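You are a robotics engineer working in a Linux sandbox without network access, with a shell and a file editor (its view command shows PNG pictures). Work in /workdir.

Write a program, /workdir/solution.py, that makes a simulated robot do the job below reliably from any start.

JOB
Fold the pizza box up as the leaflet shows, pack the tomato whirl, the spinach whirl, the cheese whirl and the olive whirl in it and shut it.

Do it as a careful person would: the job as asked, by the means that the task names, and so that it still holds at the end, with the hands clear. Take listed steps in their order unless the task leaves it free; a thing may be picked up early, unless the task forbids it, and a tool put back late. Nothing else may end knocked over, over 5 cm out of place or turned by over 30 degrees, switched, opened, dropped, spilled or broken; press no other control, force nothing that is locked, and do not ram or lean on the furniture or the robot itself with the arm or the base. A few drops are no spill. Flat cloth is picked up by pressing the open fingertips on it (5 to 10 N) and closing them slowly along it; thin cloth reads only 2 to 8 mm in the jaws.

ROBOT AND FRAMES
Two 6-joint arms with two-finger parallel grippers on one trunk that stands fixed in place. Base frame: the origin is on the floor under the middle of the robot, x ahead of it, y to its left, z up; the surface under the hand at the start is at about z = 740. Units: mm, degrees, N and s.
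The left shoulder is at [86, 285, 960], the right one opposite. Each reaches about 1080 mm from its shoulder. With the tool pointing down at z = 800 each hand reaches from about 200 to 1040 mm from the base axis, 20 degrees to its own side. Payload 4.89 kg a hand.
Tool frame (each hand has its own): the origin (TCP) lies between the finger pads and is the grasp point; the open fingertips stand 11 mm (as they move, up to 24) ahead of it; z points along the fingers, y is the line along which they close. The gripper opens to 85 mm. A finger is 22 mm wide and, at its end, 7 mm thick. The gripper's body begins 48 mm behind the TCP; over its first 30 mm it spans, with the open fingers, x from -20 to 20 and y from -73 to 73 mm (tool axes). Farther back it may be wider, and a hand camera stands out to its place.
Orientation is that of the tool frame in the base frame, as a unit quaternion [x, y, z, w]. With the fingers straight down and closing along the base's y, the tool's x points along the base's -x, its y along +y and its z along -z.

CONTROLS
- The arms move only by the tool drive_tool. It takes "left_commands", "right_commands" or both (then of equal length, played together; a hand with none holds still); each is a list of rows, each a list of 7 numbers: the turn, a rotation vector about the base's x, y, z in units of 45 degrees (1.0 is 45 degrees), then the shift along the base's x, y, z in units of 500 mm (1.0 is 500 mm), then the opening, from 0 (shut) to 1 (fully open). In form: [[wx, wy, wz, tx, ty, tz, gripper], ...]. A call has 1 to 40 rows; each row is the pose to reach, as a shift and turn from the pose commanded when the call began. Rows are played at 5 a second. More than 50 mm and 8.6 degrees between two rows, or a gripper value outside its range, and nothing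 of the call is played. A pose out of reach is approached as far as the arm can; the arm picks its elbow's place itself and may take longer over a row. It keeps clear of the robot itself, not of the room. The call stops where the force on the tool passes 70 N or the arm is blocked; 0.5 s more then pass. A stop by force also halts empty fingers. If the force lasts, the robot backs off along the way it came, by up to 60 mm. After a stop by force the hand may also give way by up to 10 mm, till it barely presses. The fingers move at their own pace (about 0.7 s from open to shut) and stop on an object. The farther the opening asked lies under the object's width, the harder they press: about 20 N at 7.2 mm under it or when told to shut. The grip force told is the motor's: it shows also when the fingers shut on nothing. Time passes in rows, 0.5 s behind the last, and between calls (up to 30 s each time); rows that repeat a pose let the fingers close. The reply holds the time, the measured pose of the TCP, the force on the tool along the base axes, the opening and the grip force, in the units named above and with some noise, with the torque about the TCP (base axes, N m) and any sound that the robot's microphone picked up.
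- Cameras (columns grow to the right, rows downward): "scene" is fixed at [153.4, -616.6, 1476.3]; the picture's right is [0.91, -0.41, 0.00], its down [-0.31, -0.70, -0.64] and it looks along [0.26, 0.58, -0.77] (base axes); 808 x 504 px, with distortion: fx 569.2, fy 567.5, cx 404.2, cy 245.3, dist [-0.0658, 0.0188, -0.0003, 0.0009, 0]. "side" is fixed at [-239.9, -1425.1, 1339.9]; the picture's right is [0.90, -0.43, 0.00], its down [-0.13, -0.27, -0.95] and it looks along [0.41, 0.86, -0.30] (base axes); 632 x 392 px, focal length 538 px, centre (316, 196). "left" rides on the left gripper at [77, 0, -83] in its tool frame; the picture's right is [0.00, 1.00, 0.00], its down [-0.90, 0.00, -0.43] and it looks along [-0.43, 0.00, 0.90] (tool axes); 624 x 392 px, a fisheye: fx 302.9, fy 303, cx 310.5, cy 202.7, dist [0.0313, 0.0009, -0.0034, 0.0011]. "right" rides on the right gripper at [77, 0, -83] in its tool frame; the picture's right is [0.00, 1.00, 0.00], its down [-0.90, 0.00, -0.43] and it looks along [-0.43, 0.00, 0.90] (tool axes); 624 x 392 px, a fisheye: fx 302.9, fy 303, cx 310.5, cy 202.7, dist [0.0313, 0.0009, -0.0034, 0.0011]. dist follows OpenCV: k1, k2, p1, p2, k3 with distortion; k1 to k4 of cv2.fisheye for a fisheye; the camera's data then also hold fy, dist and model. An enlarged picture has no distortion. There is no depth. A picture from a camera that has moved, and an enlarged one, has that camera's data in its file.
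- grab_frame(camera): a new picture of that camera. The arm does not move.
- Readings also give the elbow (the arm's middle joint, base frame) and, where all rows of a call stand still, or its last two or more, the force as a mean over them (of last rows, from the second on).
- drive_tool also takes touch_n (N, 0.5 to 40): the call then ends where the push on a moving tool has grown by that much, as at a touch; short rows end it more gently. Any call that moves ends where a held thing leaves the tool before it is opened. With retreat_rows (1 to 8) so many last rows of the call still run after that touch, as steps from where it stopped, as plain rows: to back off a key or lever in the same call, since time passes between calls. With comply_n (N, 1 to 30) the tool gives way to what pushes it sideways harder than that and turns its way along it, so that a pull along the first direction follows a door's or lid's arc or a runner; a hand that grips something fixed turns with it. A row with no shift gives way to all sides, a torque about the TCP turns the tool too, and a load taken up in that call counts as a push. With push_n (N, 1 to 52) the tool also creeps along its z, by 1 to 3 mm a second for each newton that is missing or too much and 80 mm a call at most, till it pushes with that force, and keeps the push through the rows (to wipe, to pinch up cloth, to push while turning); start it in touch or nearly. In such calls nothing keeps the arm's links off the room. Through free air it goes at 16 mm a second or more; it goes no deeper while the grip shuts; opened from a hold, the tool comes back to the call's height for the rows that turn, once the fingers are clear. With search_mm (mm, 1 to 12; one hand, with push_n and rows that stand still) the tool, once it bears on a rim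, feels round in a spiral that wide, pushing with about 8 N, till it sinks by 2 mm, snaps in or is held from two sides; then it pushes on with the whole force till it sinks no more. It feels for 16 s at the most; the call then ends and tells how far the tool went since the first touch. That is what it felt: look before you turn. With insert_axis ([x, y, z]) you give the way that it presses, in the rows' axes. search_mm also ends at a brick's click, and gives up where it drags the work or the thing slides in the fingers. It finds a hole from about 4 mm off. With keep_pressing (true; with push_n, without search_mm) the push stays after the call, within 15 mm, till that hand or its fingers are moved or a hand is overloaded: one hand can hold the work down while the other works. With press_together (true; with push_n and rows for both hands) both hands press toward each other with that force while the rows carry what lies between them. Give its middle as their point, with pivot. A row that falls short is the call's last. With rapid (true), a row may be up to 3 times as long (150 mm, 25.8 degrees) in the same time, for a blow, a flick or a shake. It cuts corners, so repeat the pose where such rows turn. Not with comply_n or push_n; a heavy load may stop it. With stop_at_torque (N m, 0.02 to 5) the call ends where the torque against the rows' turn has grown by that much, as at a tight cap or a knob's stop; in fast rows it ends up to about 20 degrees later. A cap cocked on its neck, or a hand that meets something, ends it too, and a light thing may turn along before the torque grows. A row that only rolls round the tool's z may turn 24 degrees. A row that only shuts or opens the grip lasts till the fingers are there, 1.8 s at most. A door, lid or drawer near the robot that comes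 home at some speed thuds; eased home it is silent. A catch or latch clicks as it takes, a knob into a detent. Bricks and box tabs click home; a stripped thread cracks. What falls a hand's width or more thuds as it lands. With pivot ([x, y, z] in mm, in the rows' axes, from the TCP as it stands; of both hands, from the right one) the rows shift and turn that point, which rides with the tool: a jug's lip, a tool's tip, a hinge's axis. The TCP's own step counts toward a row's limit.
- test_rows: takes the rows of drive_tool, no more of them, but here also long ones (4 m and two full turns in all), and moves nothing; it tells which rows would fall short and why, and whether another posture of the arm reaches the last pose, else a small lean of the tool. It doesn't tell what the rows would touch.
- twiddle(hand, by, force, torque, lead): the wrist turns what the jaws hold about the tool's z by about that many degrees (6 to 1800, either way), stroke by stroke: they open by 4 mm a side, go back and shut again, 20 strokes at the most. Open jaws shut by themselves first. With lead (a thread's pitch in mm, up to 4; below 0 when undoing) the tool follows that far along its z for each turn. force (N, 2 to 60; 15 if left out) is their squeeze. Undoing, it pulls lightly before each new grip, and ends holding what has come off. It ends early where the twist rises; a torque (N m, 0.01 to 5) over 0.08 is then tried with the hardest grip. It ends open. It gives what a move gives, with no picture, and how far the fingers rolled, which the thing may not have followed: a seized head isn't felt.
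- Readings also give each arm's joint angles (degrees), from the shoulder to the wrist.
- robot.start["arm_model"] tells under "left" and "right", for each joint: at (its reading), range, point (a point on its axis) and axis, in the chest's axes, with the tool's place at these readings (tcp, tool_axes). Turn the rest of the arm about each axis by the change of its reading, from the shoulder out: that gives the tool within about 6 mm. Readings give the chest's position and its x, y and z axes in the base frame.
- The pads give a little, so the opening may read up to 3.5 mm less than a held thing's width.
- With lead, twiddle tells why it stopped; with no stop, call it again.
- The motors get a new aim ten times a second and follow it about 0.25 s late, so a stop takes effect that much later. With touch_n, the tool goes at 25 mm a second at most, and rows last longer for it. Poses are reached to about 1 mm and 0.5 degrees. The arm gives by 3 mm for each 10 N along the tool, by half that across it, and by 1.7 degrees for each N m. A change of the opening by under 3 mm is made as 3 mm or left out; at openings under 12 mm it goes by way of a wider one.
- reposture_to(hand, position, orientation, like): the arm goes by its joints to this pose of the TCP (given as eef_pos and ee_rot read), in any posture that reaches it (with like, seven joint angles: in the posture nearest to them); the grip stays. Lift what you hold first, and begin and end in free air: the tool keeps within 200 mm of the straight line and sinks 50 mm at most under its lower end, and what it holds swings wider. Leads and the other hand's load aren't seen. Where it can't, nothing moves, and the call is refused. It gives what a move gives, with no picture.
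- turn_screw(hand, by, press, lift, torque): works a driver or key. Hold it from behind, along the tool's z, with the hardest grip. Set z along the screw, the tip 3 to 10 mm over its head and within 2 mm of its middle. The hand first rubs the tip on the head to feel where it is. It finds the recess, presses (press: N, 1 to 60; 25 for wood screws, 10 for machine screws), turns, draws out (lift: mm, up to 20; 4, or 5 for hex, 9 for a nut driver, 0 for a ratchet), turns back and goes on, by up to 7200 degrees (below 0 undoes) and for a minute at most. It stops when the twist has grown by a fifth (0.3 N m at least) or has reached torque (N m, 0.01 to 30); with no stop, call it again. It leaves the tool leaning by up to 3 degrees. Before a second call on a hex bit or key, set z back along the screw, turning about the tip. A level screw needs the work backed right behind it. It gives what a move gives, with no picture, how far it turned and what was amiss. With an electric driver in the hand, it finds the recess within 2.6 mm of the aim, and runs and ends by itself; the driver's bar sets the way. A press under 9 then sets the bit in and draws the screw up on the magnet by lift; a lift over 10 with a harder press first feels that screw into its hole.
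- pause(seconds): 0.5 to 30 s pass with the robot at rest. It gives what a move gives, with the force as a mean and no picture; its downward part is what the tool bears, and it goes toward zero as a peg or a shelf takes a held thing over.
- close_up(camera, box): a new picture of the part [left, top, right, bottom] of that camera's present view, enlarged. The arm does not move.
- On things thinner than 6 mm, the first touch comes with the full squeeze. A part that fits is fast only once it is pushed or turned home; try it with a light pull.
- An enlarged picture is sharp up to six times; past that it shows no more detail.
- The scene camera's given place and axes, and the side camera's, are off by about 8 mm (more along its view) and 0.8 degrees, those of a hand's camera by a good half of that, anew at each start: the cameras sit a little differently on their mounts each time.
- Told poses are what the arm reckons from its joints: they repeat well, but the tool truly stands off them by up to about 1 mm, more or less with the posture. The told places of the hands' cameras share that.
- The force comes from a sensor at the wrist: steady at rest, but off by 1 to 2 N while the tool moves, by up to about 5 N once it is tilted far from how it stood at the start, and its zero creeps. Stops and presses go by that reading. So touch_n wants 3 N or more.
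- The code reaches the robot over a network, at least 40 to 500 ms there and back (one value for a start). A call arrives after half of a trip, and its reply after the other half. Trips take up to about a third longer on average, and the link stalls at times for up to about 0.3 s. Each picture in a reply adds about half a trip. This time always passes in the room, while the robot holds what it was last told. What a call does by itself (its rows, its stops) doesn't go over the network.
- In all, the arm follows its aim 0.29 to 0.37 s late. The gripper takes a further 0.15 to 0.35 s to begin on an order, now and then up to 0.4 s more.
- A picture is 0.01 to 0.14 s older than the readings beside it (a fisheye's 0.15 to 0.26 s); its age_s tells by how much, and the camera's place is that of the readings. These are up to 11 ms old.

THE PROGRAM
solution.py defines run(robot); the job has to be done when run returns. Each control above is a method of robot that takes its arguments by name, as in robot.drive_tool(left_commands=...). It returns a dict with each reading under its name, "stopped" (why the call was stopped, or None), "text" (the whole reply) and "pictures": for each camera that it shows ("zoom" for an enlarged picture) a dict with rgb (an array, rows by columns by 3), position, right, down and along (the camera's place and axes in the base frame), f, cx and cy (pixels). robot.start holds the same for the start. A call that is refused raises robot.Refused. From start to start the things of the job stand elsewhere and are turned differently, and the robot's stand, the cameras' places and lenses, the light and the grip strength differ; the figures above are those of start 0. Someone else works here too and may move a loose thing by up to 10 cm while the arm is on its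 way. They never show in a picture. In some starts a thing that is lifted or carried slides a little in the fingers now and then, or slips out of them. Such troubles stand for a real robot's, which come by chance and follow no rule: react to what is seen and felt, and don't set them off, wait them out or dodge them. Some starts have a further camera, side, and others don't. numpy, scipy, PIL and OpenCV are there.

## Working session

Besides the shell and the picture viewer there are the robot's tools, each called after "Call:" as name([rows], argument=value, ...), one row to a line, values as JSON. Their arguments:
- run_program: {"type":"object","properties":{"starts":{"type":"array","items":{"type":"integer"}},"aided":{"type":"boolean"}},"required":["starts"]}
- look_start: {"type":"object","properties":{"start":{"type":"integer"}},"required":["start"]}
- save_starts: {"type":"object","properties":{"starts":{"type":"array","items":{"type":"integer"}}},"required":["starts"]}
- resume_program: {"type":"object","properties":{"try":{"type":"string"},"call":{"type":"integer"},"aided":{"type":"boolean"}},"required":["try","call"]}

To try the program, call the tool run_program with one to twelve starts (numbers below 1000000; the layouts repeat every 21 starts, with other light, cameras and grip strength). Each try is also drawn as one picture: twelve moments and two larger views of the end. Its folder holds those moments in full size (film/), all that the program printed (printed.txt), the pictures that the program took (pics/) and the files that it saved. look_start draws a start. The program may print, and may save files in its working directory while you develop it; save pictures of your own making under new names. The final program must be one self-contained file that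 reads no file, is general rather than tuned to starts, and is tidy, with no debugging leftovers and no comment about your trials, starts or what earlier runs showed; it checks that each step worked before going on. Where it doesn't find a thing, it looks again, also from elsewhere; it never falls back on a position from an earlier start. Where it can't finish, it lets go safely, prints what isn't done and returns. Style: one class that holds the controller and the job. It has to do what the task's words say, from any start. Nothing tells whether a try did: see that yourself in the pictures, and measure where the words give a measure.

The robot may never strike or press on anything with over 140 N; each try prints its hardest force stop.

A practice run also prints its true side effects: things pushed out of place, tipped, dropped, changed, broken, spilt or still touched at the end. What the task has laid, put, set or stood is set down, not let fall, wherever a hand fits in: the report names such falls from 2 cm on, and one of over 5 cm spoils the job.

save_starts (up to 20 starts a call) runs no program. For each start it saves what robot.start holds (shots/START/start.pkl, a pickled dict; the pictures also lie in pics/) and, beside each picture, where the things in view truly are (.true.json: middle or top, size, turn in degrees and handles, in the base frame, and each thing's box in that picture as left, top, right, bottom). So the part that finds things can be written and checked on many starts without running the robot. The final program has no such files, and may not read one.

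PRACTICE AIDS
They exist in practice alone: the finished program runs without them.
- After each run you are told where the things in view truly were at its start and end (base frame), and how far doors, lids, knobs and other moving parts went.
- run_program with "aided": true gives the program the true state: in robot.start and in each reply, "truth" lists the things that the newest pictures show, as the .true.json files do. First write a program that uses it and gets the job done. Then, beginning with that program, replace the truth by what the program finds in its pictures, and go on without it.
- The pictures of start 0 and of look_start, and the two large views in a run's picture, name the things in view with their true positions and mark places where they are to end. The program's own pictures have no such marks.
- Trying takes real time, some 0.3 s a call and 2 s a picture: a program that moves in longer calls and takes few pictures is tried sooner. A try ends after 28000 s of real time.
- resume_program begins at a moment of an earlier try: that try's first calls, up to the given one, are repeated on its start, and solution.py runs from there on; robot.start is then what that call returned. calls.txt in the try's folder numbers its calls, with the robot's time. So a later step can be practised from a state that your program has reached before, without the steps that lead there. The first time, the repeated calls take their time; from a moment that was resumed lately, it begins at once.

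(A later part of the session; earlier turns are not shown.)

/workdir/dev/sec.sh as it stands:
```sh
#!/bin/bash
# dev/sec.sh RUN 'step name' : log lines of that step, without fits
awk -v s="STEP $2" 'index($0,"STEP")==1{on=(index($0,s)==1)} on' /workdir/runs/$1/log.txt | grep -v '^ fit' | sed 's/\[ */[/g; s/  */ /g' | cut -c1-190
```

```bash
cd /workdir && dev/sec.sh 057_start214 'inner wall' | cut -c1-170; awk '/^STEP inner/{on=1} /^STEP back wall/{on=0} on' runs/057_start214/log.txt | grep '^ fit' | sed 's/\[ */[/g; s/  */ /g' | cut -c1-160; for s in 219 227; do awk '/^edge/{on=1} /^STEP far side/{on=0} on' runs/057_start$s/log.txt | sed 's/\[ */[/g; s/  */ /g' | cut -c1-130; done
```

```text
STEP inner wall #117 flank=far swing=0 t254
 #121 r [-0.1 -0.6 0.1] [-0.1 0.3 0.4] [-0.2 0.5 -0.1]
 #122 r [-0.3 -0.8 0.2] [-0.3 0.5 0.5] [-0.3 0.6 -0. ]
 #123 r [-1.5 -0.5 -0.3] [-3. 2.1 50.3] [-0.3 0.6 -0. ]
 #127 l [-0.7 0.2 -0.2] [1.9 -1.3 3.9] fw=79 wt=82 iw=14 fs=87 ffe=89 nfe=89 [-0.8 0.4 0. ]
 #128 r [0.2 -0.5 -1.6] [0.5 0.2 3. ] wt=88 iw=11 [-1.2 0. -0.3]
 #129 l [-0.1 -0.2 -1.2] [-1.7 -0.3 1. ] [-1. 0. -0.1]
 #130 l [-0.6 -0.8 -1.3] [-3.3 1.7 9.5] r [-0.4 0.6 -0.1] [1.7 -2. 5.9] fw=88 wt=95 iw=46 [-1.2 0. -0.3]
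 #131 l [-0.3 -0.1 -0.1] [-3.8 21. 25.2] r [-0.5 0.6 5.5] [-2.1 -24. -0.8] fw=90 wt=70 iw=103 [-0. -2.4 0.7]
 #132 l [-0. 0. 0.4] [-1.7 25.4 39.8] r [-0.3 1.4 7.2] [-1.6 -21.9 11.8] [-0. -2.4 0.7]
 #133 l [-0.2 0.9 0.2] [-1.7 4.1 36.6] r [-0.4 -0.8 0.2] [-0.1 -0.2 -0.5] wt=72 iw=101 [-0.2 -2.4 0.6]
 #134 l [-0. 1.2 0.6] [0.1 6.5 40. ] [-0.2 -2.4 0.6]
 #135 l [-0.2 0.6 -0.3] [0.3 -0.2 -0.1] r [0.1 0.1 -0.5] [-0.7 0.2 -0.3] [0.6 -2.8 0.4]
STEP inner wall #138 flank=far swing=0 t295
 #142 r [-0.2 -0.3 -0.2] [0.3 -0. 0.3] [-0.9 0.2 0. ]
 #143 r [-0.3 -0.5 -0.2] [-0.2 0. 0.3] [-0.9 0.2 0. ]
 #144 r [-1.2 -1.3 -0.1] [-0.9 1.8 47.7] [-0.9 0.2 0. ]
 #148 l [-0. -0.8 -0.7] [-1.8 1.7 16.3] fw=88 wt=64 iw=56 ffe=92 nfe=91 [-1.6 -0. 0.2]
 #149 r [-0.2 -0.5 -1.8] [-0.2 -0.3 0.1] [-1.6 0.2 0.2]
 #150 l [0.3 -0.9 -1.3] [-1.6 2.2 8.9] r [-0.7 0.6 -0.7] [1.7 -1.5 4.6] wt=67 iw=77 [-1.6 0.4 0.4]
 #151 l [0.1 0.3 -1.3] [-3. 23.1 20. ] r [-0.2 -1.1 0.2] [0.2 -26. -11.6] iw=107 [-1.4 -0.6 0.4]
 #152 l [0.4 0.6 -0.1] [-0.3 28.3 38.7] r [-0.3 1.2 3.7] [0.1 -20.6 3.8] iw=110 [-1.4 -0.8 0.4]
 #153 l [0.1 1.2 0. ] [-0.8 4.5 34.7] r [-1.3 -0.2 0.7] [-0.4 0. -0.6] [-1.4 -0.6 0.4]
 #154 l [0.1 0.8 1. ] [-0.9 7. 41.8] [-1.4 -0.6 0.4]
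 #155 l [0.2 0.1 -0.6] [-0.1 -0.1 0. ] r [-0.3 -0.4 0.3] [0.1 -0.6 -0.2] fw=52 wt=52 iw=64 fs=86 ffe=84 nfe=85 [-1. 0.4 -0.1]
STEP inner wall #158 flank=far swing=0 t334
 #162 r [0.1 -0.7 -0.2] [-0.3 0.2 0.3] [-0.6 0.3 -0.3]
 #163 r [0.3 -0.9 0.3] [-0.1 -0.1 0.1] [-0.6 0.3 -0.3]
 #164 r [-1.4 -1.2 -0.2] [-3.5 0.1 47.7] [-0.6 0.3 -0.3]
 #168 l [-0.1 -0.7 -0.6] [-1.7 1.3 16.5] fw=89 wt=64 iw=61 ffe=92 nfe=92 [-1.4 -0.2 -0.2]
 #169 r [0.1 -1. -1.8] [-0.2 -0.4 0.2] [-1.4 -0.2 -0.2]
 #170 l [-0. -1.1 -1.1] [-2.2 1.9 11.4] r [-0.7 0.6 -1.3] [-0.4 -1.6 4.3] iw=80 [-1.4 -0. -0.2]
 #171 l [0.2 -0.3 -1.4] [-3.7 22.9 22.6] r [0.1 -0.5 0.6] [-0.4 -23.5 -11.4] wt=69 iw=108 [-1.6 -0.6 0.1]
 >> heard: click, click
 #172 l [0.3 -0.4 -1.1] [0.3 23.9 35.7] r [-0.1 1. 1.8] [0.8 -19.7 0.3] wt=80 iw=100 [-1.6 -0.6 0.1]
 #173 l [0.4 0.1 -1. ] [-0.5 0.9 32.9] r [-0.2 -1.1 0.5] [-0.6 0.1 -0.7] iw=98 [-1.6 -0.4 0.1]
 #174 l [0.3 -0.7 -1. ] [1.6 2.9 35.5] wt=89 iw=90 [-1.6 -0.4 0.1]
 #175 l [0.7 -0. -0.8] [0.1 0.1 0.3] r [0.4 -0.5 0.4] [-0.6 -0.3 -1. ] [-0.4 -0. -0.2]
 fit#120 0.96 [505.4 85.7 1.4] err [-0.2 0.5 -0.1] fw=42/42 wt=0/1 iw=0/1 fs=85/84 ffe=84/84 fbe=91/94 ns=85/85 nfe=85/85 nbe=90/96 t258
 fit#125 0.94 [505.2 85.6 1.4] err [-0.5 0.5 -0. ] fw=41/? wt=0/1 iw=0/1 fs=85/84 ffe=84/84 fbe=91/94 ns=85/85 nfe=85/85 nbe=90/96 t264
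 fit#138 0.96 [504. 89.3 1. ] err [-0.7 1. 0. ] fw=88/89 wt=102/72 iw=85/101 fs=88/? ffe=85/90 fbe=91/94 ns=89/? nfe=85/90 nbe=90/96 t295
 fit#141 0.94 [503.7 88.6 1. ] err [-0.9 0.2 0. ] fw=88/89 wt=103/72 iw=86/101 fs=89/88 ffe=84/90 fbe=91/94 ns=89/88 nfe=85/90 nbe=90/96 t299
 fit#146 0.93 [503. 88.4 1.3] err [-1.6 -0. 0.2] fw=88/89 wt=103/72 iw=86/102 fs=88/88 ffe=84/90 fbe=91/94 ns=91/88 nfe=85/90 nbe=89/96 t305
 fit#158 0.98 [503.2 88.8 1.2] err [-0.9 0.8 -0.1] fw=53/52 wt=40/52 iw=72/64 fs=86/? ffe=84/84 fbe=91/? ns=88/87 nfe=85/85 nbe=89/96 t334
 fit#161 0.97 [503.4 88.3 1.1] err [-0.6 0.3 -0.3] fw=52/52 wt=40/52 iw=74/64 fs=87/86 ffe=84/84 fbe=91/94 ns=88/87 nfe=85/85 nbe=89/96 t338
 fit#166 0.95 [502.8 87.8 1.2] err [-1.4 -0.2 -0.2] fw=51/52 wt=38/52 iw=73/64 fs=87/86 ffe=84/84 fbe=92/94 ns=88/87 nfe=85/85 nbe=89/96 t344
 fit#178 0.97 [501.5 89.1 1.5] err [-1.7 1.4 0.2] fw=88/89 wt=91/89 iw=90/90 fs=88/? ffe=84/90 fbe=92/? ns=91/89 nfe=85/90 nbe=89/96 t374
edge [0. 481.1] wall 581 place [606.1 -43.2 0. ] mounts [6.4 -2.5 -1.6 0.2 -0.1 -0. ] [5.4 4.2 0.1 -0.7 0.3 0.5]
STEP drag #11 across=-30 left_swing=0 right_swing=0 t28
 fit#14 0.93 [654.6 -74.3 32.6] err [1.4 -0.1 -0.6] t39
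 #15 l [-0.6 1.1 0.1] [-1. -0.2 15.7] r [-1.1 1.2 -0.5] [-3.4 1.4 16. ] [1.4 -0.1 -0.6]
 fit#19 0.97 [623. -42.7 10.5] err [1. 1.3 -0.2] t50
STEP drag #19 across=-30 left_swing=0 right_swing=0 t50
 fit#22 0.93 [623.5 -44. 10.2] err [1.5 -0.1 -0.5] t54
 #23 l [-0.9 0.4 -0.2] [-1.2 -0.6 16.6] r [-0.9 0.8 -0.6] [-0.4 0.1 14.4] [1.5 -0.1 -0.5]
 fit#27 0.98 [613.4 -40.7 4.4] err [1.3 1.4 -0.4] t62
STEP drag #27 across=-30 left_swing=0 right_swing=0 t62
 fit#30 0.88 [612.9 -41.9 4.3] err [0.7 0.3 -0.5] t67
 #31 l [-0.6 0.6 -0. ] [-1. -1.3 16.3] r [-0.9 0.8 -0.4] [-2.9 0.5 14.7] [0.7 0.3 -0.5]
 fit#35 0.98 [608.2 -41.6 1.3] err [1.5 1.6 -0.2] t75
edge [-1. 534.2] wall 590 place [642.1 -130.1 -1. ] mounts [2.5 2.6 -3.4 0.2 -0.3 0. ] [4.5 5. -5.9 -0.3 0.1 0.3]
STEP drag #11 across=-30 left_swing=60 right_swing=0 t28
 fit#14 0.84 [837.6 -72.5 -42.3] err [0.4 0.7 -0.3] t37
 #15 l [-1.1 -0.8 -0.2] [0.2 0.1 15.7] r [-1. -0.5 -0.6] [-3.1 -2. 15.9] [-0.1 0.7 -0.5]
 fit#19 0.22 [652.8 -117.9 -3.7] err [-29.2 0.1 6.2] t49
 fit#19 0.98 [681.9 -117.4 -10.2] err [-0.2 0.6 -0.2] t49
STEP drag #19 across=-30 left_swing=0 right_swing=0 t49
 fit#22 0.87 [681.5 -116.9 -10.2] err [-0.6 1.2 -0.3] t57
 #23 l [-1.5 -0.4 -0.6] [-2.7 -0.6 16.5] r [-0.7 0.5 -0.6] [-1.3 2.6 15.5] [-0.6 1.2 -0.3]
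 fit#27 0.98 [652.8 -129.4 -3.5] err [-0.3 0.5 -0.1] t66
STEP drag #27 across=-30 left_swing=0 right_swing=0 t66
 fit#30 0.87 [652.3 -129. -3.7] err [-0.7 1.1 -0.3] t70
 #31 l [-1.1 -0.2 -0.4] [-3.4 -0.6 16.7] r [-1. 0.2 -0.7] [-3.7 1.8 15.8] [-0.7 1.1 -0.3]
 fit#35 0.98 [644.4 -130.3 -1.4] err [-0.5 0.5 -0.1] t79
```

Call:
run_program(starts=[210,228,221], aided=true)

```text
start 210: the program ran to its end; ended at 302 s after 129 calls; force stops 0; side effects: none; picture: runs/058_start210/film.png
truly, at the start (base frame, mm): pizza box middle [422.0, -52.0, 741.0], turned 170.0 degrees; tomato whirl middle [551.0, 178.0, 761.0], turned -112.0 degrees; pizza box inside top [422.0, -54.0, 743.0], turned 170.0 degrees; spinach whirl middle [583.0, 257.0, 761.0], turned -42.0 degrees; cheese whirl middle [468.0, 211.0, 761.0], turned 28.0 degrees; olive whirl middle [500.0, 291.0, 761.0], turned 98.0 degrees; pizza box left side middle [526.0, -71.0, 741.0], turned to 0.0 degrees (shut 90.0, open 0.0); box leaflet middle [753.0, 11.0, 873.0], turned -91.0 degrees; pizza box left back ear middle [506.0, -180.0, 741.0], turned to 0.0 degrees (shut 90.0, open 0.0); pizza box left front ear middle [546.0, 39.0, 741.0], turned to -0.0 degrees (shut 90.0, open 0.0); pizza box back wall middle [402.0, -161.0, 741.0], turned to -0.0 degrees (shut 90.0, open 0.0); pizza box front wall middle [442.0, 57.0, 741.0], turned to -0.0 degrees (shut 90.0, open 0.0); cooling board middle [525.0, 234.0, 745.0], turned -112.0 degrees; pizza box wall top middle [447.0, 83.0, 741.0], turned to -0.0 degrees (shut 90.0, open 0.0); pizza box inner wall middle [452.0, 110.0, 741.0], turned to 0.0 degrees (shut 90.0, open 0.0); pizza box left lid wing middle [477.0, -285.0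, 741.0], turned to 0.0 degrees (shut 90.0, open 0.0)
truly, at the end (base frame, mm): pizza box middle [416.0, -73.0, 741.0], turned 172.0 degrees; tomato whirl middle [551.0, 178.0, 761.0], turned -112.0 degrees; pizza box inside top [416.0, -74.0, 743.0], turned 172.0 degrees; spinach whirl middle [583.0, 257.0, 761.0], turned -42.0 degrees; cheese whirl middle [468.0, 211.0, 761.0], turned 28.0 degrees; olive whirl middle [500.0, 291.0, 761.0], turned 98.0 degrees; pizza box lid flap middle [382.0, -298.0, 899.0], turned to 91.6 degrees (shut 90.0, open 0.0); pizza box left lid wing middle [477.0, -255.0, 846.0], turned to 54.0 degrees (shut 90.0, open 0.0); pizza box lid middle [389.0, -249.0, 832.0], turned to -12.0 degrees (shut 90.0, open 0.0); pizza box right lid wing middle [301.0, -230.0, 844.0], turned to 46.4 degrees (shut 90.0, open 0.0); pizza box back wall middle [401.0, -173.0, 761.0], turned to 52.2 degrees (shut 90.0, open 0.0); cooling board middle [525.0, 234.0, 745.0], turned -112.0 degrees; pizza box left back ear middle [504.0, -197.0, 742.0], turned to 1.3 degrees (shut 90.0, open 0.0); pizza box right back ear middle [295.0, -166.0, 742.0], turned to 1.2 degrees (shut 90.0, open 0.0); pizza box inner wall middle [440.0, 91.0, 742.0], turned to -0.0 degrees (shut 90.0, open 0.0); pizza box left side middle [520.0, -88.0, 742.0], turned to 0.2 degrees (shut 90.0, open 0.0)
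truly, parts that move: pizza box left side turns from 90 (shut) to 0 (open) degrees: 0 at the start, 0 to 0.3 on the way, 0.2 at the end; pizza box left back ear turns from 90 (shut) to 0 (open) degrees: 0 at the start, 0 to 1.5 on the way, 1.3 at the end; pizza box left front ear turns from 90 (shut) to 0 (open) degrees: -0 at the start, -0 to 0.2 on the way, 0.1 at the end; pizza box back wall turns from 90 (shut) to 0 (open) degrees: -0 at the start, -0.3 to 116.2 on the way, 52.2 at the end; pizza box front wall turns from 90 (shut) to 0 (open) degrees: -0 at the start, -0 to 0.2 on the way, 0.1 at the end; pizza box wall top turns from 90 (shut) to 0 (open) degrees: -0 at the start, -0 to 0.6 on the way, 0.5 at the end; pizza box inner wall turns from 90 (shut) to 0 (open) degrees: 0 at the start, 0 to 0 on the way, -0 at the end; pizza box left lid wing turns from 90 (shut) to 0 (open) degrees: 0 at the start, 0 to 100.5 on the way, 54 at the end

start 228: the program ran to its end; ended at 296 s after 119 calls; force stops 0; side effects: none; picture: runs/058_start228/film.png
truly, at the start (base frame, mm): pizza box middle [809.0, 62.0, 741.0], turned 166.0 degrees; tomato whirl middle [979.0, 296.0, 761.0], turned -96.0 degrees; pizza box inside top [809.0, 60.0, 743.0], turned 166.0 degrees; spinach whirl middle [988.0, 382.0, 761.0], turned -26.0 degrees; cheese whirl middle [889.0, 306.0, 761.0], turned 44.0 degrees; olive whirl middle [899.0, 392.0, 761.0], turned 114.0 degrees; pizza box right back ear middle [681.0, -21.0, 741.0], turned to 0.0 degrees (shut 90.0, open 0.0); pizza box right lid wing middle [665.0, -129.0, 741.0], turned to 0.0 degrees (shut 90.0, open 0.0); pizza box right side middle [707.0, 86.0, 741.0], turned to 0.0 degrees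 (shut 90.0, open 0.0); pizza box back wall middle [784.0, -46.0, 741.0], turned to -0.0 degrees (shut 90.0, open 0.0); pizza box lid middle [759.0, -149.0, 741.0], turned to 0.0 degrees (shut 90.0, open 0.0); pizza box lid flap middle [735.0, -247.0, 741.0], turned to 0.0 degrees (shut 90.0, open 0.0); pizza box right front ear middle [733.0, 196.0, 741.0], turned to -0.0 degrees (shut 90.0, open 0.0); pizza box left lid wing middle [851.0, -174.0, 741.0], turned to 0.0 degrees (shut 90.0, open 0.0); pizza box left back ear middle [886.0, -70.0, 741.0], turned to 0.0 degrees (shut 90.0, open 0.0); pizza box front wall middle [835.0, 169.0, 741.0], turned to -0.0 degrees (shut 90.0, open 0.0)
truly, at the end (base frame, mm): pizza box middle [720.0, 64.0, 741.0], turned -178.0 degrees; tomato whirl middle [979.0, 296.0, 761.0], turned -96.0 degrees; pizza box inside top [720.0, 63.0, 743.0], turned -178.0 degrees; spinach whirl middle [988.0, 382.0, 761.0], turned -26.0 degrees; cheese whirl middle [889.0, 306.0, 761.0], turned 44.0 degrees; olive whirl middle [899.0, 392.0, 761.0], turned 114.0 degrees; pizza box right lid wing middle [637.0, -106.0, 846.0], turned to 56.0 degrees (shut 90.0, open 0.0); pizza box lid flap middle [726.0, -152.0, 907.0], turned to 92.0 degrees (shut 90.0, open 0.0); pizza box right front ear middle [611.0, 174.0, 742.0], turned to 0.3 degrees (shut 90.0, open 0.0); pizza box lid middle [725.0, -113.0, 834.0], turned to 7.7 degrees (shut 90.0, open 0.0); pizza box inner wall middle [715.0, 230.0, 742.0], turned to -0.0 degrees (shut 90.0, open 0.0); pizza box wall top middle [716.0, 203.0, 742.0], turned to 0.3 degrees (shut 90.0, open 0.0); pizza box right side middle [614.0, 62.0, 742.0], turned to 0.6 degrees (shut 90.0, open 0.0); pizza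 box front wall middle [717.0, 175.0, 742.0], turned to 0.3 degrees (shut 90.0, open 0.0); pizza box right back ear middle [617.0, -49.0, 742.0], turned to 1.3 degrees (shut 90.0, open 0.0)
truly, parts that move: pizza box right back ear turns from 90 (shut) to 0 (open) degrees: 0 at the start, 0 to 1.5 on the way, 1.3 at the end; pizza box right lid wing turns from 90 (shut) to 0 (open) degrees: 0 at the start, -0.3 to 103.5 on the way, 56 at the end; pizza box right side turns from 90 (shut) to 0 (open) degrees: 0 at the start, 0 to 0.7 on the way, 0.6 at the end; pizza box back wall turns from 90 (shut) to 0 (open) degrees: -0 at the start, -0.2 to 97.6 on the way, 40.6 at the end; pizza box lid turns from 90 (shut) to 0 (open) degrees: 0 at the start, -12.9 to 19.2 on the way, 7.7 at the end; pizza box lid flap turns from 90 (shut) to 0 (open) degrees: 0 at the start, 0 to 155.9 on the way, 92 at the end; pizza box right front ear turns from 90 (shut) to 0 (open) degrees: -0 at the start, -0 to 0.3 on the way, 0.3 at the end; pizza box left lid wing turns from 90 (shut) to 0 (open) degrees: 0 at the start, 0 to 95.2 on the way, 40 at the end

start 221: the program ran to its end; ended at 339 s after 135 calls; force stops 0; side effects: none; picture: runs/058_start221/film.png
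truly, at the start (base frame, mm): pizza box middle [622.0, -404.0, 741.0], turned 131.0 degrees; tomato whirl middle [823.0, -160.0, 761.0], turned 160.0 degrees; pizza box inside top [621.0, -405.0, 743.0], turned 131.0 degrees; spinach whirl middle [904.0, -190.0, 761.0], turned -130.0 degrees; cheese whirl middle [854.0, -76.0, 761.0], turned -60.0 degrees; olive whirl middle [935.0, -105.0, 761.0], turned 10.0 degrees; pizza box right lid wing middle [395.0, -477.0, 741.0], turned to 0.0 degrees (shut 90.0, open 0.0); pizza box lid middle [460.0, -547.0, 741.0], turned to 0.0 degrees (shut 90.0, open 0.0); pizza box right back ear middle [470.0, -397.0, 741.0], turned to 0.0 degrees (shut 90.0, open 0.0); pizza box back wall middle [539.0, -477.0, 741.0], turned to -0.0 degrees (shut 90.0, open 0.0); pizza box lid flap middle [384.0, -613.0, 741.0], turned to 0.0 degrees (shut 90.0, open 0.0); pizza box left lid wing middle [521.0, -620.0, 741.0], turned to 0.0 degrees (shut 90.0, open 0.0); pizza box left back ear middle [609.0, -556.0, 741.0], turned to 0.0 degrees (shut 90.0, open 0.0); pizza box right side middle [553.0, -324.0, 741.0], turned to 0.0 degrees (shut 90.0, open 0.0); pizza box left side middle [692.0, -483.0, 741.0], turned to 0.0 degrees (shut 90.0, open 0.0); pizza box front wall middle [706.0, -330.0, 741.0], turned to -0.0 degrees (shut 90.0, open 0.0)
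truly, at the end (base frame, mm): pizza box middle [573.0, -307.0, 741.0], turned 138.0 degrees; tomato whirl middle [823.0, -160.0, 761.0], turned 160.0 degrees; pizza box inside top [572.0, -308.0, 743.0], turned 138.0 degrees; spinach whirl middle [904.0, -190.0, 761.0], turned -130.0 degrees; cheese whirl middle [854.0, -76.0, 761.0], turned -60.0 degrees; olive whirl middle [935.0, -105.0, 761.0], turned 10.0 degrees; pizza box lid flap middle [427.0, -469.0, 906.0], turned to 91.2 degrees (shut 90.0, open 0.0); pizza box right lid wing middle [391.0, -373.0, 843.0], turned to 42.3 degrees (shut 90.0, open 0.0); pizza box lid middle [453.0, -440.0, 832.0], turned to 10.0 degrees (shut 90.0, open 0.0); pizza box left lid wing middle [524.0, -491.0, 845.0], turned to 55.6 degrees (shut 90.0, open 0.0); pizza box right back ear middle [421.0, -318.0, 742.0], turned to 1.2 degrees (shut 90.0, open 0.0); pizza box back wall middle [502.0, -385.0, 756.0], turned to 38.3 degrees (shut 90.0, open 0.0); pizza box right side middle [494.0, -236.0, 742.0], turned to 0.5 degrees (shut 90.0, open 0.0); pizza box left back ear middle [577.0, -460.0, 742.0], turned to 1.2 degrees (shut 90.0, open 0.0); pizza box right front ear middle [570.0, -153.0, 742.0], turned to 0.0 degrees (shut 90.0, open 0.0); pizza box left side middle [651.0, -378.0, 742.0], turned to 0.2 degrees (shut 90.0, open 0.0)
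truly, parts that move: pizza box right lid wing turns from 90 (shut) to 0 (open) degrees: 0 at the start, 0 to 99.5 on the way, 42.3 at the end; pizza box lid turns from 90 (shut) to 0 (open) degrees: 0 at the start, -3.9 to 14.8 on the way, 10 at the end; pizza box right back ear turns from 90 (shut) to 0 (open) degrees: 0 at the start, 0 to 1.5 on the way, 1.2 at the end; pizza box back wall turns from 90 (shut) to 0 (open) degrees: -0 at the start, -0.1 to 92 on the way, 38.3 at the end; pizza box lid flap turns from 90 (shut) to 0 (open) degrees: 0 at the start, 0 to 154.4 on the way, 91.2 at the end; pizza box left lid wing turns from 90 (shut) to 0 (open) degrees: 0 at the start, 0 to 102.7 on the way, 55.6 at the end; pizza box left back ear turns from 90 (shut) to 0 (open) degrees: 0 at the start, 0 to 1.6 on the way, 1.2 at the end; pizza box right side turns from 90 (shut) to 0 (open) degrees: 0 at the start, 0 to 0.6 on the way, 0.5 at the end
```

```bash
cd /workdir; ls; ls runs | tail -20; wc -l src/*.py
```

```text
__pycache__
build.sh
dev
last.sh
m.png
m_leaf.png
m_scene0.png
m_scene1.png
mk.sh
pics
r_a.png
r_b.png
r_c.png
res.sh
runs
shots
snap
solution.py
src
start0
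054_start15
054_start19
054_start3
054_start7
054_start8
055_start19
055_start3
056_start19
056_start3
057_start210
057_start212
057_start214
057_start216
057_start219
057_start221
057_start227
057_start228
058_start210
058_start221
058_start228
  169 src/a_head.py
  147 src/b_class.py
  112 src/c_plan.py
  155 src/d_vision.py
   66 src/d_wfind.py
  279 src/e_steps.py
  307 src/f_job.py
  106 src/z_dev.py
 1341 total
```

```bash
cd /workdir; cat src/a_head.py src/b_class.py
```

```text
"""Folds the pizza box as its leaflet shows, packs the four whirls and shuts the lid.

Lengths are in mm, angles in degrees, forces in N. The box frame has its origin on the table under the
middle of the box's floor: Y runs to the front wall, X to the side far from the robot, Z up.
"""
from collections import namedtuple
from contextlib import contextmanager, suppress
from functools import partial
from itertools import cycle, product

import cv2
import numpy as np
from scipy.ndimage import map_coordinates
from scipy.spatial.transform import Rotation


def vec(*values):
    return np.array(values, float)


def sin(angle):
    return np.sin(np.radians(angle))


def cos(angle):
    return np.cos(np.radians(angle))


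def length(v):
    return np.linalg.norm(v, axis=-1)


def unit(v):
    return v / (length(v)[..., None] + 1e-9)


def dot(a, b):
    return np.sum(a * b, axis=-1)


def turn(axis, angle=1):
    return cv2.Rodrigues(np.radians(angle) * axis)[0]


def turn_between(start, end):
    return np.degrees(Rotation.from_matrix(end @ start.T).as_rotvec())


def mirrored(half):
    return half + [(-x, y) for x, y in reversed(half)]


def padded(items, count):
    return items + items[-1:] * (count - len(items))


def shortfall(room, wanted):
    return np.maximum(0, wanted - room) ** 2 / wanted


X, Y, Z = np.eye(3)
TABLE = 740.0

# The blank, lying flat: each panel's parent, its direction from the crease, the crease's distance and its outline.
CARD, CREASE_TORQUE = 3.0, 255.
SIDE, FRONT, BACK, EAR, WING, LID, FLAP = 81.5, 86.5, 86.5, 83.2, 77.2, 134.4, 297.7
Panel = namedtuple('Panel', 'parent outward crease outline')
PANELS = {
    'floor': Panel(None, Y, -BACK, mirrored([(SIDE, FRONT), (SIDE, -BACK)])),
    'front wall': Panel('floor', Y, FRONT, mirrored([(81, FRONT), (81, 134.5)])),
    'wall top': Panel('front wall', Y, 134.5, mirrored([(79, 134.5), (79, 141.4)])),
    'inner wall': Panel('wall top', Y, 141.4, mirrored([(78.5, 141.4), (76, 186), (60, 186), (58, 189), (30, 189),
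                                                        (28, 186)])),
    'back wall': Panel('floor', -Y, BACK, mirrored([(81, -BACK), (81, -LID)])),
    'lid': Panel('back wall', -Y, LID, mirrored([(WING, -LID), (WING, -FLAP)])),
    'flap': Panel('lid', -Y, FLAP, mirrored([(71.5, -FLAP), (60, -337)])),
}
FLANKS = {'far': 1, 'near': -1}
PANELS.update({
    f'{flank} {name}': Panel(parent, outward, crease, [(sign * x, y) for x, y in outline])
    for flank, sign in FLANKS.items() for name, parent, outward, crease, outline in (
        ('side', 'floor', sign * X, SIDE, [(SIDE, EAR), (129.7, EAR), (129.7, -EAR), (SIDE, -EAR)]),
        ('front ear', f'{flank} side', Y, EAR, [(85, EAR), (85, 141.6), (118, 141.6), (127.6, 121), (127.6, EAR)]),
        ('back ear', f'{flank} side', -Y, EAR, [(85, -EAR), (85, -138.3), (118, -138.3), (127.6, -118), (127.6, -EAR)]),
        ('wing', 'lid', sign * X, WING, [(WING, -141), (92.5, -148), (109.5, -170), (116.7, -185), (116.7, -275),
                                         (WING, -290.5)]))})
FLAT = dict.fromkeys(PANELS, 0.)
PLACE = ('x', 'y', 'yaw')

# The whirls, in packing order, with the hue of each (the logarithms of red over green and of green over blue).
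HUES = {'tomato': vec(.43, .49), 'spinach': vec(.19, .56), 'cheese': vec(.25, .71), 'olive': vec(.27, .45)}
SPOTS = np.array([(33, -35, 0), (-33, -35, 0), (33, 31, 0), (-33, 31, 0)], float)
ON_BOARD, IN_BOX = 21.5, 14.5
SOFT_GRIP = 48

# The arms and their grippers; gripper points are in tool axes, from the TCP, and balls are (x, y, z, radius).
HANDS = ('left', 'right')
OTHER = {'left': 'right', 'right': 'left'}
END = {'left': 1, 'right': -1}
ARM_BASE = {hand: vec(60, 420 * END[hand], 960) for hand in HANDS}
UPPER_ARM, FOREARM, WRIST_OFFSET, WRIST_LINK, TOOL_LENGTH = 425, 392, 134, 100, 242
JOINT_GIVE = vec(.22, .41, .1, 2.2, 2., 8.) * 1e-6
TIP = 23.9 * Z
HEEL, TOE = TIP + 11 * X, TIP - 11 * X
FINGER_CORNERS = np.array([TIP + (a * x, b * y, -back) for x, y, back in ((11, 5.5, 0), (11, 5.5, 24), (7, 12, 7), (7, 12, 24))
                           for a in (1, -1) for b in (1, -1)])
FINGER_BALLS = np.array([(0, 3, 12, 12), (0, 4, -4, 13), (0, 9, -20, 15), (0, 18, -36, 16)], float)
HAND_BALLS = np.array([(0, 42, -62, 21), (0, -42, -62, 21), (0, 0, -62, 28), (80, 0, -95, 28), (45, 0, -112, 20)]
                      + [(0, 0, z, 42) for z in (-105, -145, -185, -225, -262)], float)
PARKED = {hand: vec(420, 330 * END[hand], TABLE + 270) for hand in HANDS}
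HOLDING_FORCE = 44 * Z
TIP_CLEARANCE = 0.2
CARD_TINT = 0.42

Posture = namedtuple('Posture', 'slack housing pivots hinges')
View = namedtuple('View', 'camera data rgb tint card seen')

# A way point: the tool's point `at` goes to `point`, where the tool is to feel `force`, by `step` mm a row.
Way = namedtuple('Way', 'point axes at grip force step', defaults=(TIP, 0., 0 * Z, 40.))
# A move: way points for each hand that moves, a pause after them, whether they end by feeling for a surface,
# by how much the force at their end may differ from the expected one, and the push on the way that stops them.
Move = namedtuple('Move', 'left right pause feels leeway touch', defaults=((), (), 0, False, 30, None))
# A plan: the hand that holds the blank down and where, and the moves.
Plan = namedtuple('Plan', 'holder hold moves')
# A step: what makes its plan, the choices for that (the better first), the angles that it leaves, those that must hold,
# the sound that it must make, and the angles that it leaves if it is broken off.
Step = namedtuple('Step', 'name planner choices leaves limits sound halfway', defaults=({}, {}, '', None))


class Trouble(Exception):
    """A step did not go as planned."""


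class Slip(Trouble):
    """The fingers have lost touch with what they held."""


def tool(azimuth, lean_x=0, lean_y=0):
    """Tool axes: pointing down, the camera toward the azimuth, the wrist leaning toward X and toward Y."""
    return turn(Y, lean_x) @ turn(X, -lean_y) @ turn(Z, azimuth - 180) @ np.diag([-1., 1, -1])


def leading(axes, direction):
    """The corner or edge of the shut fingers' tip that lies farthest in a direction."""
    ahead = FINGER_CORNERS[:4] @ axes.T @ direction
    return FINGER_CORNERS[:4][ahead > ahead.max() - .3].mean(0)


def panel_frame(name, angles):
    """The turn and shift that take a panel from the flat blank to its place in the box frame."""
    if name is None:
        return np.eye(3), 0 * Z
    panel = PANELS[name]
    axes, shift = panel_frame(panel.parent, angles)
    crease = panel.outward * panel.crease + CARD / 2 * Z
    fold = turn(np.cross(panel.outward, Z), angles.get(name, 0))
    return axes @ fold, shift + axes @ (crease - fold @ crease)


def on_panel(name, point, angles):
    """Where a point of the flat blank goes with its panel, and how the panel is turned."""
    axes, shift = panel_frame(name, angles)
    return axes @ point + shift, axes


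def raised(way, height, step=40.):
    return way._replace(point=way.point + height * Z, force=0 * Z, step=step)


class PizzaBoxPacker:
    def __init__(self, robot):
        self.robot = robot
        self.reading, self.heard = robot.start, ''
        self.aimed = {hand: self.pose(hand) for hand in HANDS}
        self.stands = {hand: Way(*self.pose(hand), 0 * Z, min(85., self.reading[hand + '_opening'])) for hand in HANDS}
        self.adrift = set()
        self.holder = self.hold = None
        self.state = dict.fromkeys(['x', 'y', 'yaw', 'blur', *PANELS, *product((*HANDS, 'scene'), range(6))], 0.)
        self.white = {}
        self.rim, self.rim_panel = self.sample_rims()
        self.whirls = {}
        self.views = []
        self.table_edge = None
        self.wall = self.wall_limit(0)

    # ---------------------------------------------------------------- the arms

    def call(self, control, **arguments):
        reply = getattr(self.robot, control)(**arguments)
        self.heard += ''.join(line for line in reply['text'].splitlines() if line.startswith('heard'))
        if 'left_eef_pos' in reply:
            self.reading = reply
        return reply

    def pose(self, hand):
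        return vec(*self.reading[hand + '_eef_pos']), Rotation.from_quat(self.reading[hand + '_ee_rot']).as_matrix()

    def force(self, hand):
        return vec(*self.reading[hand + '_wrist_force'])

    def holds_whirl(self, hand):
        return self.reading[hand + '_grip_force'] > .4 and 35 < self.reading[hand + '_opening'] < 57

    @staticmethod
    def posture(hand, tcp, axes):
        """The elbow-up posture for tool poses: how far it is from the arm's limits, and its joints' places and axes."""
        base, side, along = ARM_BASE[hand], END[hand], axes[..., 2]
        wrist = tcp - TOOL_LENGTH * along
        dx, dy = wrist[..., 0] - base[0], wrist[..., 1] - base[1]
        heading = np.arctan2(dy, dx) + side * np.arcsin(np.minimum(1, WRIST_OFFSET / np.hypot(dx, dy)))
        ahead = np.stack([np.cos(heading), np.sin(heading), 0 * heading], -1)
        across = np.cross(Z, ahead)
        link = unit(np.cross(along, across))
        knuckle = wrist - WRIST_LINK * link
        out, up = dot(knuckle - base, ahead), knuckle[..., 2] - base[2]
        span = np.hypot(out, up)
        roll = np.degrees(np.arccos(np.clip(-dot(axes[..., 0], link), -1, 1)))
        slack = np.minimum(np.minimum(UPPER_ARM + FOREARM - 10 - span, out - 148), 3 * (165 - roll))
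        bend = np.clip((UPPER_ARM ** 2 + span ** 2 - FOREARM ** 2) / (2 * UPPER_ARM * span), -1, 1)
        lift = (np.arctan2(up, out) + np.arccos(bend))[..., None]
        elbow = base + UPPER_ARM * (np.cos(lift) * ahead + np.sin(lift) * Z)
        return Posture(slack, knuckle + 147 * side * across, (base, base, elbow, knuckle, knuckle, wrist),
                       (Z, across, across, across, link, along))

    def balls(self, hand, tcp, axes, opening):
        """Balls that cover the arm and, last, its gripper: their centres for each pose, and their radii."""
        _, housing, (base, _, elbow, knuckle, _, wrist), (_, across, _, _, link, _) = self.posture(hand, tcp, axes)
        inward = -END[hand] * across
        limbs = ((base + 138 * inward, elbow + 138 * inward, 57, 6), (elbow + 7 * inward, knuckle - 127 * inward, 42, 9),
                 (housing, knuckle, 42, 4), (knuckle - 10 * link, wrist, 42, 3))
        arm = [(a + (b - a) * t, radius) for a, b, radius, count in limbs for t in np.linspace(0, 1, count)]
        finger = FINGER_BALLS + vec(0, opening * .56, -opening ** 2 / 560, 0)
        gripper = [(tcp + axes @ ball[:3], ball[3]) for ball in (*HAND_BALLS, *finger, *finger * vec(1, -1, 1, 1))]
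        centres, radii = zip(*arm, *gripper)
        return np.stack(centres, -2), np.array(radii)

    def aim(self, hand, way):
        """The pose to command so that the arm, giving under the way point's force, stands at the way point."""
        tcp, along, force = way.point - way.axes @ way.at, way.axes[:, 2], way.force
        moment = np.cross(way.axes @ way.at, force)
        _, _, pivots, hinges = self.posture(hand, tcp, way.axes)
        levers = np.array([(*np.cross(hinge, tcp - pivot), *hinge) for pivot, hinge in zip(pivots, hinges)])
        give = (JOINT_GIVE * (levers @ (*force, *moment))) @ levers
        give += (*(.185 * force + .115 * along * (along @ force)), *(1.84e-5 * moment))
        return tcp - give[:3], turn(-np.degrees(give[3:])) @ way.axes

    def rows(self, move):
        """Cuts a move into rows: for each hand that moves, the position, axes and opening to command."""
        ways = {hand: getattr(move, hand) for hand in HANDS if getattr(move, hand)}
        last, rows = self.aimed, {hand: [] for hand in ways}
        for index in range(max(map(len, ways.values()))):
            way = {hand: ways[hand][min(index, len(ways[hand]) - 1)] for hand in ways}
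            goal = {hand: self.aim(hand, way[hand]) for hand in ways}
            shift = {hand: goal[hand][0] - last[hand][0] for hand in ways}
            swivel = {hand: turn_between(last[hand][1], goal[hand][1]) for hand in ways}
            count = int(np.ceil(max(max(length(shift[hand]) / way[hand].step, length(swivel[hand]) / 8, 1) for hand in ways)))
            for hand in ways:
                rows[hand] += [(last[hand][0] + t * shift[hand], turn(t * swivel[hand]) @ last[hand][1], way[hand].grip)
                               for t in np.arange(1, count + 1) / count]
            last = goal
        return rows

    def go(self, move):
        """Plays a move given in the base frame. A hand that holds the blank bears against the other's push."""
        if self.holder and getattr(move, self.holder):
            self.holder = self.hold = None
        if self.holder:
            pushes = [way.force * (X + Y) for way in getattr(move, OTHER[self.holder])]
            move = move._replace(**{self.holder: [self.stands[self.holder]._replace(force=HOLDING_FORCE - .9 * push)
                                                  for push in pushes]})
        rows = self.rows(move)
        for first in range(0, len(next(iter(rows.values()))), 40):
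            part = {hand: rows[hand][first:first + 40] for hand in rows}
            guard = {'touch_n': move.touch} if move.touch else {}
            reply = self.call('drive_tool', **guard, **{hand + '_commands': [
                [*(turn_between(self.aimed[hand][1], axes) / 45).tolist(), *((tcp - self.aimed[hand][0]) / 500).tolist(),
                 float(grip / 85)] for tcp, axes, grip in part[hand]] for hand in part})
            short = [hand for hand in part if reply['stopped'] or f'{hand} hand out of reach' in reply['text']]
            for hand in part:
                self.aimed[hand] = self.pose(hand) if hand in short else part[hand][-1][:2]
                self.stands[hand] = Way(*self.pose(hand), 0 * Z, part[hand][-1][2])
            if short:
                self.holder = self.hold = None
                self.adrift.update(short)
                why = reply['stopped'] or f'the {short[0]} arm fell short'
                raise Slip(why) if 'left the tool' in why else Trouble(why)
        self.stands.update({hand: getattr(move, hand)[-1] for hand in rows})
        for hand in rows:
            if length(self.force(hand) - self.stands[hand].force) > (30 if hand == self.holder else move.leeway):
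                if hand == self.holder:
                    self.holder = self.hold = None
                raise Trouble(f'the {hand} hand does not feel what it should')
        if move.pause:
            self.call('pause', seconds=move.pause)

    def place(self):
        return vec(*(self.state[name] for name in PLACE))

    def box_frame(self, place=None):
        x, y, yaw = self.place() if place is None else place
        return turn(Z, yaw), vec(x, y, TABLE)

    def in_base(self, way, place=None):
        axes, origin = self.box_frame(place)
        return way._replace(point=origin + axes @ way.point, axes=axes @ way.axes, force=axes @ way.force)

    def play(self, *moves):
        """Plays moves given in the box frame. Where a hand has felt a surface, its later moves go by where that truly is."""
        found = dict.fromkeys(HANDS, 0 * Z)
        for move in moves:
            ways = {hand: [way._replace(point=way.point + found[hand]) for way in map(self.in_base, getattr(move, hand))]
                    for hand in HANDS if getattr(move, hand)}
            self.go(move._replace(**ways))
            for hand in ways if move.feels else ():
                (tcp, axes), way = self.pose(hand), ways[hand][-1]
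                found[hand] = found[hand] + unit(way.force) * dot(unit(way.force), tcp + axes @ way.at - way.point)
```

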